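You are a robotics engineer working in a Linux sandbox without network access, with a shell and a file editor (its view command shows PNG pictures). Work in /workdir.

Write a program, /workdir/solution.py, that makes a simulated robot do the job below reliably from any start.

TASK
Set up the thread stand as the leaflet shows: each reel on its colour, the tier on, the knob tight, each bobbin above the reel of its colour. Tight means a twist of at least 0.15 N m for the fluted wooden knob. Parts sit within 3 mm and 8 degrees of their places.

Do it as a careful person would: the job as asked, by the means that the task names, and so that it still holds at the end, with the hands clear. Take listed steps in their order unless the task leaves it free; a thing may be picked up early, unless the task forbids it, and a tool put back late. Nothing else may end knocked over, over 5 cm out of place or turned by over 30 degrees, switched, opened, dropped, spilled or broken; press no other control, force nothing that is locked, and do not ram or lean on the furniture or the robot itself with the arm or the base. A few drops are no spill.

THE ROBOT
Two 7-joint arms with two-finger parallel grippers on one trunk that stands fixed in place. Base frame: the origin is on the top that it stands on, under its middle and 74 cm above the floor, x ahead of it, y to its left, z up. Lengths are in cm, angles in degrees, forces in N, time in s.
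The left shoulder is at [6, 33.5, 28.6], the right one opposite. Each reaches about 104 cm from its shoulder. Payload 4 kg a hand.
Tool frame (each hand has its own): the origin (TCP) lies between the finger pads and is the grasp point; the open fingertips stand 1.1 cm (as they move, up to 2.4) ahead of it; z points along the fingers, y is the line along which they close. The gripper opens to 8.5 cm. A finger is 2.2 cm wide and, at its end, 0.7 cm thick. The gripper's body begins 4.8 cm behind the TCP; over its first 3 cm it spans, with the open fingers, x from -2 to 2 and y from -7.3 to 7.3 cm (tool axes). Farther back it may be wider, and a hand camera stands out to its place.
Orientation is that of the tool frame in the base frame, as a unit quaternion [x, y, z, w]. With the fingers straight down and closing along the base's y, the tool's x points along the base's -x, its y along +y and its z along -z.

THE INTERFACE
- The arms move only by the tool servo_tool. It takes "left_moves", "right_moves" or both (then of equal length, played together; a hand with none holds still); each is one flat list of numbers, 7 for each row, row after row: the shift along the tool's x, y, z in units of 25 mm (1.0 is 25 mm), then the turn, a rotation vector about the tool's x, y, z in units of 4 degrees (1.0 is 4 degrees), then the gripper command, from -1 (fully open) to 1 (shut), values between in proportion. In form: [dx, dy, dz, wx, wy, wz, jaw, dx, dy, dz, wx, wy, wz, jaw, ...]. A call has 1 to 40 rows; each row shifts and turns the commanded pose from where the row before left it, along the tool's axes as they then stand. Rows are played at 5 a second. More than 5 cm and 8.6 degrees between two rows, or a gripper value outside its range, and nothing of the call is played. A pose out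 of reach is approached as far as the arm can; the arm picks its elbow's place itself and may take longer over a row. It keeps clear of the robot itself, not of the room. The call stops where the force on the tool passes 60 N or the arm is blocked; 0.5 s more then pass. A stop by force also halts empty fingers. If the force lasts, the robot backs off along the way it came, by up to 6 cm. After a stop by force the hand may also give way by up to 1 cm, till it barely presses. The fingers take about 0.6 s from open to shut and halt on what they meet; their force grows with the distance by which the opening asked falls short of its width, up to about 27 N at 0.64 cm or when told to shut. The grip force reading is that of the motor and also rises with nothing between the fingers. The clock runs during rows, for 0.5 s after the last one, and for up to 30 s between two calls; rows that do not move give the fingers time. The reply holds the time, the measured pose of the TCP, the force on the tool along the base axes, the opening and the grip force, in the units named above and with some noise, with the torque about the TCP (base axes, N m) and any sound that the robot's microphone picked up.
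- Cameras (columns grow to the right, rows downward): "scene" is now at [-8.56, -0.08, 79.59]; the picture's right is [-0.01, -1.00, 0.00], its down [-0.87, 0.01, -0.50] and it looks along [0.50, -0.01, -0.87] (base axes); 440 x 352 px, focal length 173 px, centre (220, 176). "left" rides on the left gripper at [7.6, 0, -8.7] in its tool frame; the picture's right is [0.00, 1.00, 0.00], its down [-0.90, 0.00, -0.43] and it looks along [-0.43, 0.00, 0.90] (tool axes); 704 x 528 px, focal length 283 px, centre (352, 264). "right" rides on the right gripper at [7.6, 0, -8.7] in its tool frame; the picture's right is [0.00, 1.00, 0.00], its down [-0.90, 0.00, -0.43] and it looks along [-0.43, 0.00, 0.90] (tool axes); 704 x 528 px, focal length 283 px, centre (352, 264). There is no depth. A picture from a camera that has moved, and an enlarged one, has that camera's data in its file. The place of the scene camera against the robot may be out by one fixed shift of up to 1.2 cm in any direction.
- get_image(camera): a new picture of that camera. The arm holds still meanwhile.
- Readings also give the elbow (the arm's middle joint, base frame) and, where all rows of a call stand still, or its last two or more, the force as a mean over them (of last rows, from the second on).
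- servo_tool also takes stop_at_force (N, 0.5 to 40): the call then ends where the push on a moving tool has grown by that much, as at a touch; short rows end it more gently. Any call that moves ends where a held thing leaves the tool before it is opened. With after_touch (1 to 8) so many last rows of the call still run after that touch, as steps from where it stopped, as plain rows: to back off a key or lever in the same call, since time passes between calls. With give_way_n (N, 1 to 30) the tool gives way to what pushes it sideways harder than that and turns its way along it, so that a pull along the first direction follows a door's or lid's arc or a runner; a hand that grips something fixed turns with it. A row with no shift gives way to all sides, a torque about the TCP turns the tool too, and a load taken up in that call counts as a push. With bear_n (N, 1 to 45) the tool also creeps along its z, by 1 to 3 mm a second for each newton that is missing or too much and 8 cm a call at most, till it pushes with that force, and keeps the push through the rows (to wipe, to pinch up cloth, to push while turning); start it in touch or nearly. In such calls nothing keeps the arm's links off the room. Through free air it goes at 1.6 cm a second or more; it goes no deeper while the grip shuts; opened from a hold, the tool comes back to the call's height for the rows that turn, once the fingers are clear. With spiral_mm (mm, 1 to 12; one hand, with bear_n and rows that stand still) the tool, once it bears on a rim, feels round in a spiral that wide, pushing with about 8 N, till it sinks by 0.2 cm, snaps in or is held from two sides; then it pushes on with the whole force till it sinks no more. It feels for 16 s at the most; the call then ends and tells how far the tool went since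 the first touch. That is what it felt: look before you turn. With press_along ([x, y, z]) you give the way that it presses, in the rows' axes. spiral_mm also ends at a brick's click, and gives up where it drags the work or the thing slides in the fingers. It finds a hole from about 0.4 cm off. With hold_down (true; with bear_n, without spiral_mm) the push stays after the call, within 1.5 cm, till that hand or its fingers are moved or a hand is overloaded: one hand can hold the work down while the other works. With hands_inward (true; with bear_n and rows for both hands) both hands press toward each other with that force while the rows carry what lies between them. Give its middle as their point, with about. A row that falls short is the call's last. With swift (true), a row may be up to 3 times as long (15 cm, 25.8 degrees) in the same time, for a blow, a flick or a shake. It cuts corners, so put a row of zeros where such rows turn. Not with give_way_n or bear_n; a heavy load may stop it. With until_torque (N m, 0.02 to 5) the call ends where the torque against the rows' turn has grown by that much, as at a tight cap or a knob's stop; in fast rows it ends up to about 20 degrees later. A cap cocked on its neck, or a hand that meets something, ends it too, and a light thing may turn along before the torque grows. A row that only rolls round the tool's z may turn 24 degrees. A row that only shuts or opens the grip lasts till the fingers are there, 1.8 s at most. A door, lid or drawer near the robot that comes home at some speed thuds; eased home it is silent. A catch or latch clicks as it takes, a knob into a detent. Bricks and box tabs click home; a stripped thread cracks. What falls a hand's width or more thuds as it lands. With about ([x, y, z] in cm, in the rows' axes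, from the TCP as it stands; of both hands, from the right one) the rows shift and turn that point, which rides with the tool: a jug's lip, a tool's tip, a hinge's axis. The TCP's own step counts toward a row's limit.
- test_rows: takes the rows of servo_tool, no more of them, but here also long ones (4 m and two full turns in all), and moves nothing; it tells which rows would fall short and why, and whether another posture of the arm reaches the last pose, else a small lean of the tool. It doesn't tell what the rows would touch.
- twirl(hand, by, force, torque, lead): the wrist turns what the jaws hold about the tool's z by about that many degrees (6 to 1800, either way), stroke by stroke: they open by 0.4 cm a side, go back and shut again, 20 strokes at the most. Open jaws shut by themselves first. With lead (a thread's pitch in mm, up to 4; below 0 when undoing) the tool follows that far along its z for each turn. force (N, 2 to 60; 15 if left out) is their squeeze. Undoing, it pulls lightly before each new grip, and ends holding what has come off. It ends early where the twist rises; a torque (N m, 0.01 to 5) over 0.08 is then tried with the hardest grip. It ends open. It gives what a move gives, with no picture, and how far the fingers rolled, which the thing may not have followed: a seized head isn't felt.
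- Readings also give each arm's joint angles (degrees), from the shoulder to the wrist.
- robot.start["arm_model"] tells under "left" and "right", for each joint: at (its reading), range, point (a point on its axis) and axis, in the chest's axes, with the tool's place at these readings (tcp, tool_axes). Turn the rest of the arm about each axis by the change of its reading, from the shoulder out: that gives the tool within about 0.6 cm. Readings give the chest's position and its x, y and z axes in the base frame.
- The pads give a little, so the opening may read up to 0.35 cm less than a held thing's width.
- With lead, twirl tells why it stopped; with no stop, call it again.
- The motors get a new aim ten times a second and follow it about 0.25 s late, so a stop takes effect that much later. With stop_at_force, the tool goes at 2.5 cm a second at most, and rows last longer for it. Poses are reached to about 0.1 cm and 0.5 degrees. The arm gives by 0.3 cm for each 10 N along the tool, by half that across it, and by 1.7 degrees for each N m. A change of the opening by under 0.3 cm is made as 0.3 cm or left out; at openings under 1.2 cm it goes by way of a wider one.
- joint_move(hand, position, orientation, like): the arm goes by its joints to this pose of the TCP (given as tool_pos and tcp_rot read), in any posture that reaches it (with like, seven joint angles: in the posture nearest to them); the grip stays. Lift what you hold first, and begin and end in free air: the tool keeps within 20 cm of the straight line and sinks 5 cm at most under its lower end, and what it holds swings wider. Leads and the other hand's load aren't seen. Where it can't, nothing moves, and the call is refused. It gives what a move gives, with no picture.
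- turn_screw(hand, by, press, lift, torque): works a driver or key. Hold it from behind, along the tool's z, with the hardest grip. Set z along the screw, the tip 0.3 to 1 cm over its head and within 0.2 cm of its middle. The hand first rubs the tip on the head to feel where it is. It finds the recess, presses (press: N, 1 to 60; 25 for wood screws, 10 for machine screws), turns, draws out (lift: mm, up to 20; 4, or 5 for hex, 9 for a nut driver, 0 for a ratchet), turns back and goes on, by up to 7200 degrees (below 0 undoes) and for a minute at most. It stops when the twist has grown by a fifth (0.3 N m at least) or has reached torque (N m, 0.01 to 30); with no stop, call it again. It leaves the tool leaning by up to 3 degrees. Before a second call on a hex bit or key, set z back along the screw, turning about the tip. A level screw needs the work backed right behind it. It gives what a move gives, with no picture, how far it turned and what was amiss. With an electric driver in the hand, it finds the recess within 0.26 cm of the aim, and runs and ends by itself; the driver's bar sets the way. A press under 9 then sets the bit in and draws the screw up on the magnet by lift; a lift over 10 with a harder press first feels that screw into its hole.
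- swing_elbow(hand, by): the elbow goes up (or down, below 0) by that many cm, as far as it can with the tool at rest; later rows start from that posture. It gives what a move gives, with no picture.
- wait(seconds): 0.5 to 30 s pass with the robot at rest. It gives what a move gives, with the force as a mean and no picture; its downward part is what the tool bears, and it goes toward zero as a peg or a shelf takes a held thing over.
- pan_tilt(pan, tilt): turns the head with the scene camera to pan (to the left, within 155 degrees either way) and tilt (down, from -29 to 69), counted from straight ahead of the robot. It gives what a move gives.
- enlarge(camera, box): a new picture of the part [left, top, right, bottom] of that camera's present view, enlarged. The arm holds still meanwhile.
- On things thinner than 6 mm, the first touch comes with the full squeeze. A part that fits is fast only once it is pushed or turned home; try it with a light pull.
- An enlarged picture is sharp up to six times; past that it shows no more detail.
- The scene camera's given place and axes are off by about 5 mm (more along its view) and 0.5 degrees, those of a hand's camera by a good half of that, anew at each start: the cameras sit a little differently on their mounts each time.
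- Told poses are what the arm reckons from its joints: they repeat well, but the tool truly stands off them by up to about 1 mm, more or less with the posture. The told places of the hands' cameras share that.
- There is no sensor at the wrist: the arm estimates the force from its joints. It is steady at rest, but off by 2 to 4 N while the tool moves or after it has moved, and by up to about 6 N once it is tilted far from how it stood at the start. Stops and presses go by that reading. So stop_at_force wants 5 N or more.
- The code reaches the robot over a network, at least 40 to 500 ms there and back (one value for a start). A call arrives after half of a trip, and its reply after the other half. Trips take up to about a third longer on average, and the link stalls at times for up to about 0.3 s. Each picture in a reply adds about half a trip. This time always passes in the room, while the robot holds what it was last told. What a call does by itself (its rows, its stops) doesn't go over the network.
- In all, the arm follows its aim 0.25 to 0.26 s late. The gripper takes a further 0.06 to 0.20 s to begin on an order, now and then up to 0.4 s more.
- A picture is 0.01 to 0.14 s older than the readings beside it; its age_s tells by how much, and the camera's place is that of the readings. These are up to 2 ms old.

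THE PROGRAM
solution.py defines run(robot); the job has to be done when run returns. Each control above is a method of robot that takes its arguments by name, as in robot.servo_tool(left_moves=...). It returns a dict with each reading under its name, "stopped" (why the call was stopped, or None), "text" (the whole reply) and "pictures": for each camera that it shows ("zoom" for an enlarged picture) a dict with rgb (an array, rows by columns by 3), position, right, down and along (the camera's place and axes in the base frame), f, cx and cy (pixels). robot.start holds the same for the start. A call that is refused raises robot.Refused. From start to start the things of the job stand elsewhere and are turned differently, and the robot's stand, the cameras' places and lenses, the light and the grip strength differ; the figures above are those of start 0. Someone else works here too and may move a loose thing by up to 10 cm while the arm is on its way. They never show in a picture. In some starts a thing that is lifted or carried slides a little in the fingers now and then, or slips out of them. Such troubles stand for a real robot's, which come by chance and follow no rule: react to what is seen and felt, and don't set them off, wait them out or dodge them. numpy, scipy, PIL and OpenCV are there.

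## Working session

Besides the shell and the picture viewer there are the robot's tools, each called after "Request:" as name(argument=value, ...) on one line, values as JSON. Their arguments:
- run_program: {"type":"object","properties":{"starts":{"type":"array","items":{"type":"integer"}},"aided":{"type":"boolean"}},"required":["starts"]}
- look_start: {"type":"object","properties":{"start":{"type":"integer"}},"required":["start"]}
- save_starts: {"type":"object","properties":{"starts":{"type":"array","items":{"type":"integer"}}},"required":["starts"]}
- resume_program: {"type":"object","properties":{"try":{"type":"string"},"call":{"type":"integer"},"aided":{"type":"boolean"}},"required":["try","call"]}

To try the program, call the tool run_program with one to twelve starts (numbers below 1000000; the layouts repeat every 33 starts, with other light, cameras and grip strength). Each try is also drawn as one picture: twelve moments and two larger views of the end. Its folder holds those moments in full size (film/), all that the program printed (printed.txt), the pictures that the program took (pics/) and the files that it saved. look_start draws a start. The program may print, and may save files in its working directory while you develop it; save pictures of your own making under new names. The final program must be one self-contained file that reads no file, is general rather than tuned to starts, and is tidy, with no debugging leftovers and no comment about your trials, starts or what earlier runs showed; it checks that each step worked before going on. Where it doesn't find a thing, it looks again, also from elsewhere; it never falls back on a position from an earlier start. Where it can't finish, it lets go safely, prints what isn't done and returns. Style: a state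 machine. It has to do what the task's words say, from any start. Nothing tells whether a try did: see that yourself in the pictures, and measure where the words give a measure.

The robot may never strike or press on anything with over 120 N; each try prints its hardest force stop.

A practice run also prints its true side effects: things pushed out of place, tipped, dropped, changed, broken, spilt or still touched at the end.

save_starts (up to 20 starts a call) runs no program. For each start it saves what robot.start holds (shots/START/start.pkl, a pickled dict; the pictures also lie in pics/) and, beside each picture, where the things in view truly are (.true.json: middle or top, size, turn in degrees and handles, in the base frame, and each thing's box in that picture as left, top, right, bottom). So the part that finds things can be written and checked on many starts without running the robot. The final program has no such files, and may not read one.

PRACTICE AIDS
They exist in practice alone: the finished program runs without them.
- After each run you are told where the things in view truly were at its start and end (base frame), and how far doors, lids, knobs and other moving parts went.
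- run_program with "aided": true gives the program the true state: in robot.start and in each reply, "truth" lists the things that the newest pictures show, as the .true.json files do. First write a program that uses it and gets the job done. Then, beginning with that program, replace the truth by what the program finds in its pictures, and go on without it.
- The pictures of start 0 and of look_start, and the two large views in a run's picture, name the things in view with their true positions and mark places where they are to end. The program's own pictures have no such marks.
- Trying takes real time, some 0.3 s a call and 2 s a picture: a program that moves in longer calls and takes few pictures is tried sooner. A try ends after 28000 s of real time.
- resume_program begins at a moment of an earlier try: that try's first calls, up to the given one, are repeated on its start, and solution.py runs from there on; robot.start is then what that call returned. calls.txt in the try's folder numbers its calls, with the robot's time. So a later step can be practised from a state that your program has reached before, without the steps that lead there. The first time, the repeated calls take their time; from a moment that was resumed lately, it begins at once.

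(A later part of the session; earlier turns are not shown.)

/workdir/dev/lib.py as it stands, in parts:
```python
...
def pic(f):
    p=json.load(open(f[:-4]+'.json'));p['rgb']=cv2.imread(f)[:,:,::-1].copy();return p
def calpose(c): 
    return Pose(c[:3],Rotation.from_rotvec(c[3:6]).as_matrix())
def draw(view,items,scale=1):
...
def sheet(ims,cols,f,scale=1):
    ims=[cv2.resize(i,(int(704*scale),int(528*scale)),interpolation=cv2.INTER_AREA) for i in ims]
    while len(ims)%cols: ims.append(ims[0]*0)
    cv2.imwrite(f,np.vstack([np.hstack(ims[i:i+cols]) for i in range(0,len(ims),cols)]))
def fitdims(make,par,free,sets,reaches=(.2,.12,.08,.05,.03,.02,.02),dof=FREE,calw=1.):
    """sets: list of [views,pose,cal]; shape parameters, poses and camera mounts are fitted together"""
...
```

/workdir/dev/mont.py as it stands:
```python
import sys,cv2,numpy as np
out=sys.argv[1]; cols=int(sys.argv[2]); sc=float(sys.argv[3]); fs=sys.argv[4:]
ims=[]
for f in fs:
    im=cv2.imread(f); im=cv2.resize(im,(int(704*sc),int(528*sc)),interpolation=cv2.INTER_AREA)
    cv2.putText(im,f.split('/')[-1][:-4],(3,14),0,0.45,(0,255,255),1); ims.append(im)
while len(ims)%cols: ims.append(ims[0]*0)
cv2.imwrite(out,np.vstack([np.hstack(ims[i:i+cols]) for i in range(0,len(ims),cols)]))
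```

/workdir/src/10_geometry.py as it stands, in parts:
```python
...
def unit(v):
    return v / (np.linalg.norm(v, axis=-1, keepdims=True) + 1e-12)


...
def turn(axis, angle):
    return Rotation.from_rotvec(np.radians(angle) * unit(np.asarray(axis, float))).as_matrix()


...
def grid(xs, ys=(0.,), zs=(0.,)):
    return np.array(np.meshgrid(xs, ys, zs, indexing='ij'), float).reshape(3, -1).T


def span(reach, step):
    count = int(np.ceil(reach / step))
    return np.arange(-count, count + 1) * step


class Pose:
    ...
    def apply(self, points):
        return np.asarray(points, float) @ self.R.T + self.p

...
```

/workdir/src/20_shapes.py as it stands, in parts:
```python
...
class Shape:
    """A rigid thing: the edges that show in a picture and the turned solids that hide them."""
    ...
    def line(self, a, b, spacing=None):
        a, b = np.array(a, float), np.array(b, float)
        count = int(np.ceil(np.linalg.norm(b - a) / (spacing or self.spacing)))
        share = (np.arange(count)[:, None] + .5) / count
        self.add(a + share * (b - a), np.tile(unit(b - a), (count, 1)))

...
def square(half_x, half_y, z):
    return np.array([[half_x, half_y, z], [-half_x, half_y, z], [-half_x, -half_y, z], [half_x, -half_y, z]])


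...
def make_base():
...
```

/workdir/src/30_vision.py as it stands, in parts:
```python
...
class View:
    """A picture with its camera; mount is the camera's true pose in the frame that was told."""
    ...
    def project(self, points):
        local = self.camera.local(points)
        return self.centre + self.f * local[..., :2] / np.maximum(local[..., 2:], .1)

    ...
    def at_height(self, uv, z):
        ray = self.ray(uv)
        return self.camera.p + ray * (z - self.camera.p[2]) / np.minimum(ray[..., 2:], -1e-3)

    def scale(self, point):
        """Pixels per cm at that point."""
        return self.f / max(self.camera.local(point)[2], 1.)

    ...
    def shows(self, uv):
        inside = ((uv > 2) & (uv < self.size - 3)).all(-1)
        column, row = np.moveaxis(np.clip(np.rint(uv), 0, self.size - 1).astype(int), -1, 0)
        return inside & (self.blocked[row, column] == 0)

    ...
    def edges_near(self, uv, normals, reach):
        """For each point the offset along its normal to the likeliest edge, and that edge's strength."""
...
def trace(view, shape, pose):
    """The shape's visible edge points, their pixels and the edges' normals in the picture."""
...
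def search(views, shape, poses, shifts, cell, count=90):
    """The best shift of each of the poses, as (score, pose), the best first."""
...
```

View /workdir/v/a.png

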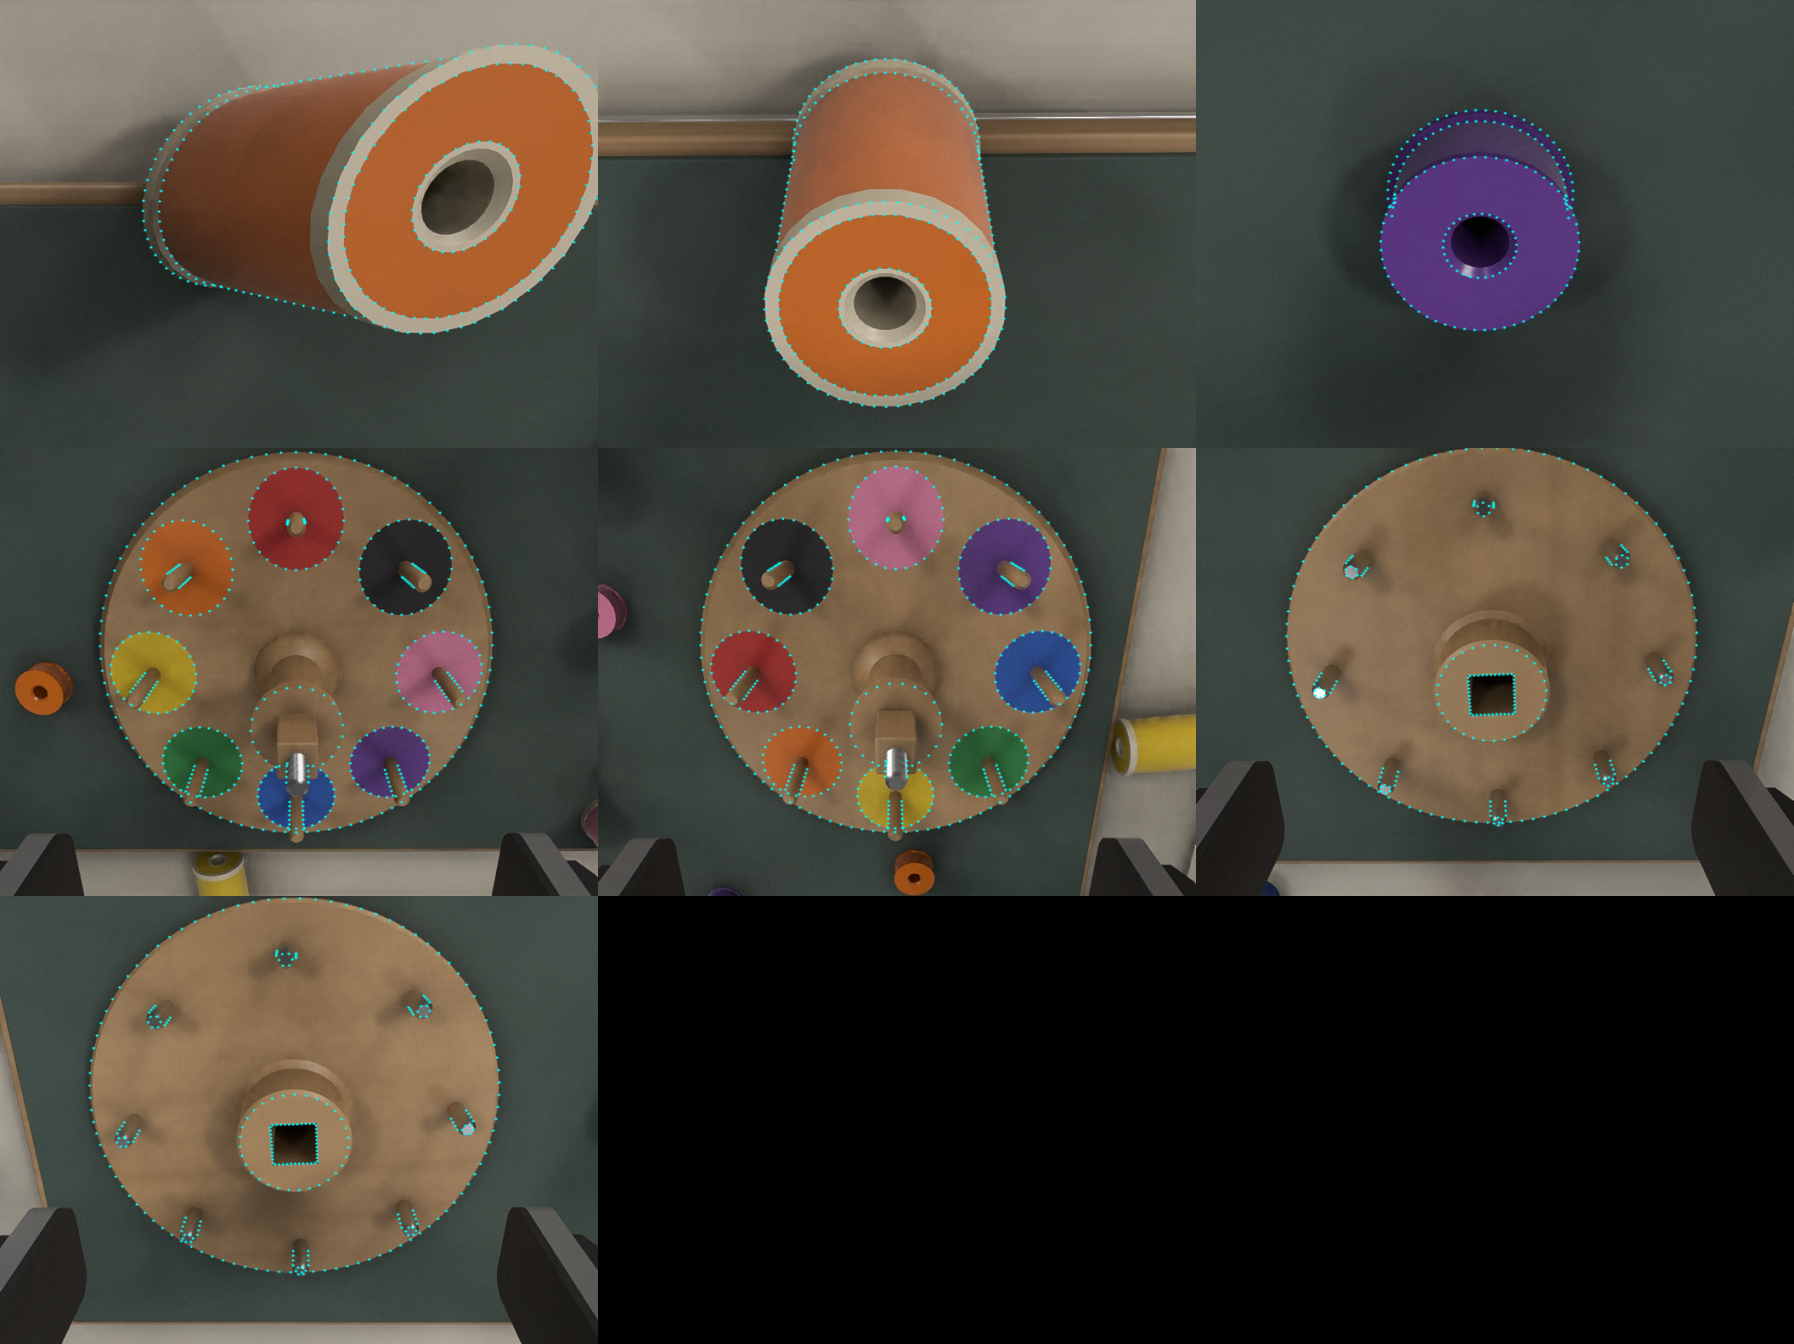

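```bash
cd /workdir; python dev/mont.py v/a.png 2 1.25 runs/005_start0/pics/04{1,3,5}_left.png $(ls runs/008_start1/pics/*_left.png | sed -n 2p); ls runs/008_start1/pics/*.png
```

```text
runs/008_start1/pics/000_left.png
runs/008_start1/pics/000_right.png
runs/008_start1/pics/000_scene.png
runs/008_start1/pics/007_scene.png
runs/008_start1/pics/009_right.png
runs/008_start1/pics/010_zoom.png
runs/008_start1/pics/012_right.png
runs/008_start1/pics/014_zoom.png
runs/008_start1/pics/018_left.png
runs/008_start1/pics/019_zoom.png
runs/008_start1/pics/021_left.png
runs/008_start1/pics/022_zoom.png
```

View /workdir/v/a.png

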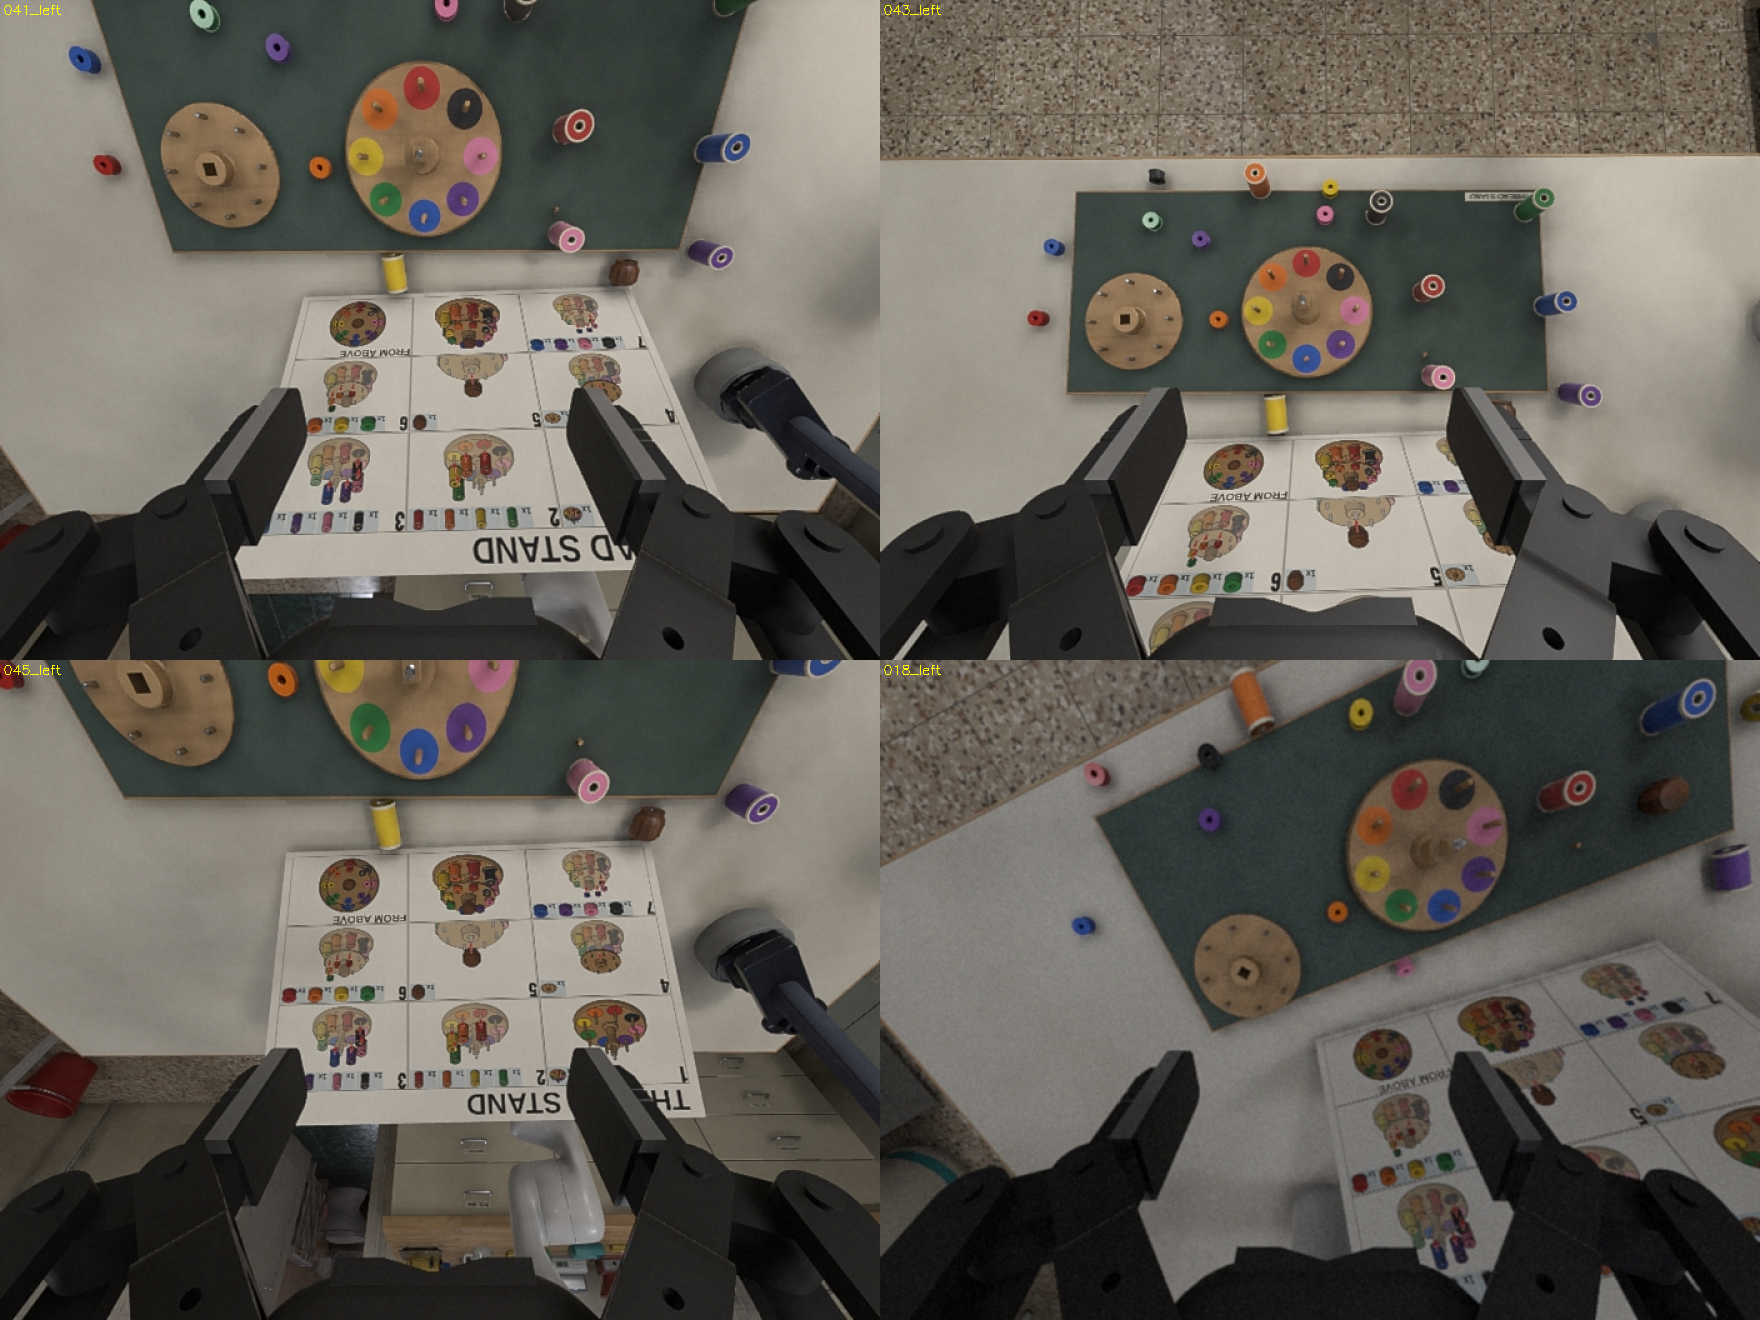

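```bash
cd /workdir; cat > /tmp/k.py <<'E'
exec(open('/workdir/dev/lib.py').read())
cal=np.array([0.108,0.151,0.767,-0.003,0,-0.002])
L=lambda n:View(pic(f'runs/005_start0/pics/{n:03d}_zoom.png'),calpose(cal))
V=[L(6),L(10)];p=Pose((51.8,10.65,1.1),turn(UP,45.1))
S=[[V,p,cal]];fitdims(lambda:make_base(),{},[],S,reaches=(.2,.1,.05,.03,.02),dof=RESTING);cal=S[0][2]
W=[View(pic(f'runs/005_start0/pics/{n:03d}_left.png'),calpose(cal)) for n in(41,43,45)]
def tri(*obs):
    A=np.zeros((3,3));b=np.zeros(3)
    for v,u in obs:
        d=unit(v.ray(np.array(u)/1.25-.5));M=np.eye(3)-np.outer(d,d);A+=M;b+=M@v.camera.p
    return np.linalg.solve(A,b)
a=W[2].at_height(np.array([286,852-660])/1.25,0);b=W[2].at_height(np.array([652,843-660])/1.25,0)
print(a,b,np.linalg.norm(a-b))
c=tri((W[0],(406,533)),(W[2],(406,1089-660)));print(c)
o=(a+b)/2;ex=unit(a-b);ey=np.cross(UP,ex);print(o,ex,(c-o)@ey,c[2],np.degrees(np.arctan2((c-o)@ey,c[2])))
ims=[]
for lean in(30,):
  for v in W:
    up=ey*np.sin(np.radians(lean))+UP*np.cos(np.radians(lean))
    X,Y=np.meshgrid(np.arange(-24,24,.06),np.arange(33,-3,-.06))
    uv=v.project(o+X[...,None]*ex+Y[...,None]*up).astype(np.float32)
    ims.append(cv2.remap(v.rgb[:,:,::-1].copy(),uv[...,0],uv[...,1],1))
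ims.append(sum(ims)/3)
cv2.imwrite('v/a.png',np.vstack([np.hstack(ims[:2]),np.hstack(ims[2:])]))
print(cal)
E
time python /tmp/k.py
```

```text
pose [51.78 10.55  1.1 ] [0. 0. 1.] cal [ 0.122  0.166  0.743  0.003 -0.     0.001]
{}
[51.579 33.761  0.   ] [21.837  2.642  0.   ] 43.04676211519003
[31.476 33.013 23.319]
[36.708 18.201  0.   ] [0.691 0.723 0.   ] 14.016418706749418 23.318707876772358 31.00925208875709
[ 0.122  0.166  0.743  0.003 -0.     0.001][ WARN:0@0.870] global loadsave.cpp:1063 imwrite_ Unsupported depth image for selected encoder is fallbacked to CV_8U.

real	0m1.111s
user	0m1.596s
sys	0m0.115s
```

View /workdir/v/a.png

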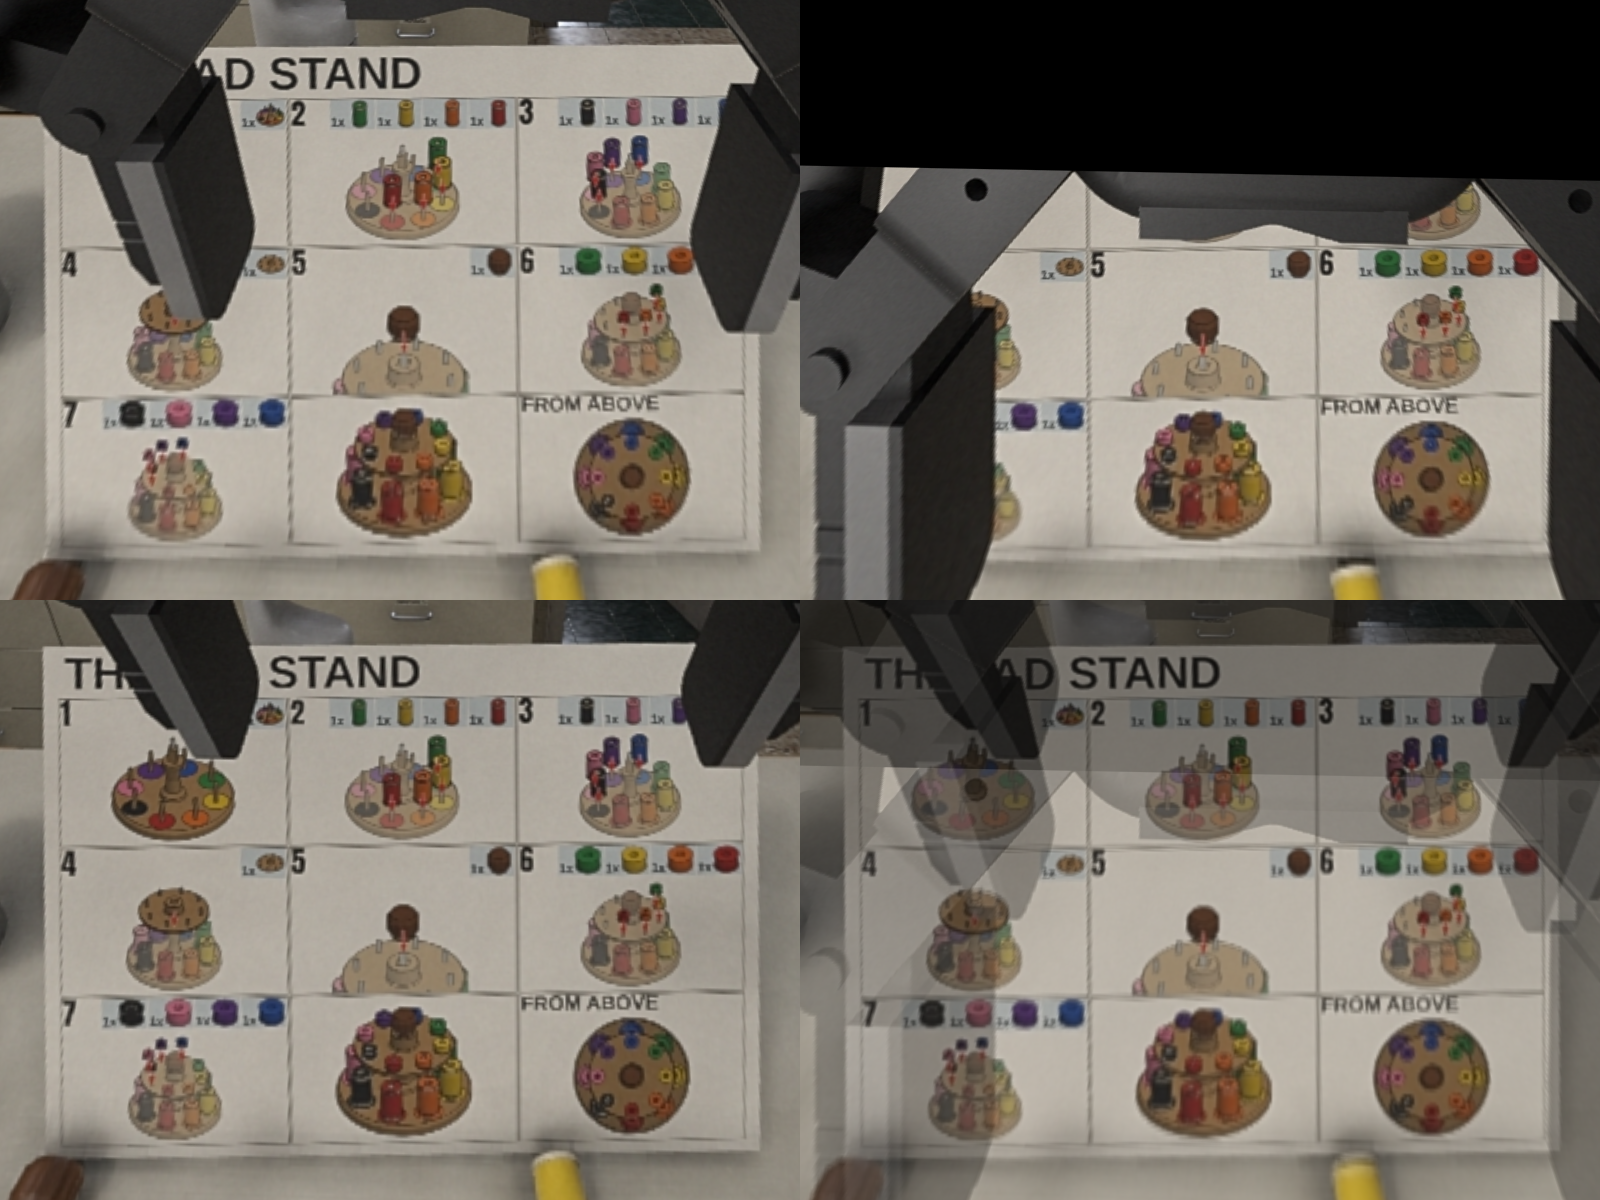

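```bash
cd /workdir; cat > /tmp/k.py <<'E'
exec(open('/workdir/dev/lib.py').read())
cal=np.array([ 0.122,0.166,0.743,0.003,0,0.001])
W=[View(pic(f'runs/005_start0/pics/{n}.png'),calpose(cal)) for n in('041_left','043_left','045_left','036_zoom')]
for v in W[:3]:
    v.blocked[305:,:250]=1;v.blocked[305:,450:]=1;v.blocked[470:]=1
def make(w=21.45,h=30.3,gx=20.5,g0=.5,g1=27.2,lean=30,z0=0):
    s=Shape('l',0);f=lambda x,t:np.array([x,t*np.sin(np.radians(lean)),z0+t*np.cos(np.radians(lean))])
    def ln(a,b): s.line(a,b,np.linalg.norm(a-b)/39.5)
    for x in np.linspace(-gx,gx,4): ln(f(x,g0),f(x,g1))
    for t in np.linspace(g0,g1,4): ln(f(-gx,t),f(gx,t))
    ln(f(-w,h),f(w,h));ln(f(-w,0),f(-w,h));ln(f(w,0),f(w,h));ln(f(-w,0),f(w,0))
    return s
p=Pose((36.708+.1,18.2+.1,0),turn(UP,46.3))
S=[[W,p,cal]];P=dict(w=21.45,h=30.3,gx=20.5,g0=.5,g1=27.2,lean=30,z0=0)
P=fitdims(make,P,list(P),S,reaches=(.4,.3,.2,.15,.1,.1),dof=RESTING,calw=.001) if 0 else P
# keep the mount fixed
import types
def res_fit(make,P,W,p):
    for reach in(.4,.3,.2,.15,.15):
        sh=make(**P);ob=[]
        for v in W:
            _,uv,n=trace(v,sh,p);off,st=v.edges_near(uv,n,max(1.5,reach*v.scale(p.p)));ob.append((uv+off[:,None]*n,n,np.sqrt(st)*v.shows(uv)/v.scale(p.p)))
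        un=lambda x:(dict(zip(P,x)),Pose(p.p+[x[-3],x[-2],0],turn(UP,x[-1])@p.R))
        def res(x):
            q,pp=un(x);pts=pp.apply(make(**q).points)
            return np.concatenate([((v.project(pts)-e)*n).sum(1)*w for v,(e,n,w) in zip(W,ob)])
        P,p=un(least_squares(res,np.r_[list(P.values()),0,0,0],loss='cauchy',f_scale=.08).x)
    print({k:round(float(x),2) for k,x in P.items()},p.p,p.yaw);return P,p
P,p=res_fit(make,P,W,p)
ims=[draw(v,[(make(**P),p)]) for v in W]
def mk(a=30.7,b=13.2):
    s=Shape('m',0);c=square(a,b,1.1)
    for i in range(4): s.line(c[i],c[i-1],np.linalg.norm(c[i]-c[i-1])/59.5)
    return s
W2=W[:3]+[View(pic(f'runs/005_start0/pics/{n:03d}_zoom.png'),calpose(cal)) for n in(6,10,16,20,27,30)]
q=search(W[:3],mk(),[Pose((53,9,0),turn(UP,a)) for a in(44,44.5,45,45.5,46)],grid(span(2,.2),span(2,.2)),.3)[0][1]
Q,q=res_fit(mk,dict(a=30.7,b=13.2),W2,q)
ims+=[draw(v,[(mk(**Q),q)]) for v in (W[1],W2[-1])]
sheet(ims,3,'v/a.png',.9)
E
time python /tmp/k.py
```

```text
{'w': 20.96, 'h': 30.03, 'gx': 20.12, 'g0': 0.87, 'g1': 27.02, 'lean': 29.92, 'z0': 0.52} [37.135 18.039  0.   ] 46.779499882149544
{'a': 30.66, 'b': 13.19} [53.941  8.439  0.   ] 45.02641458028351
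real	0m1.236s
user	0m1.746s
sys	0m0.161s
```

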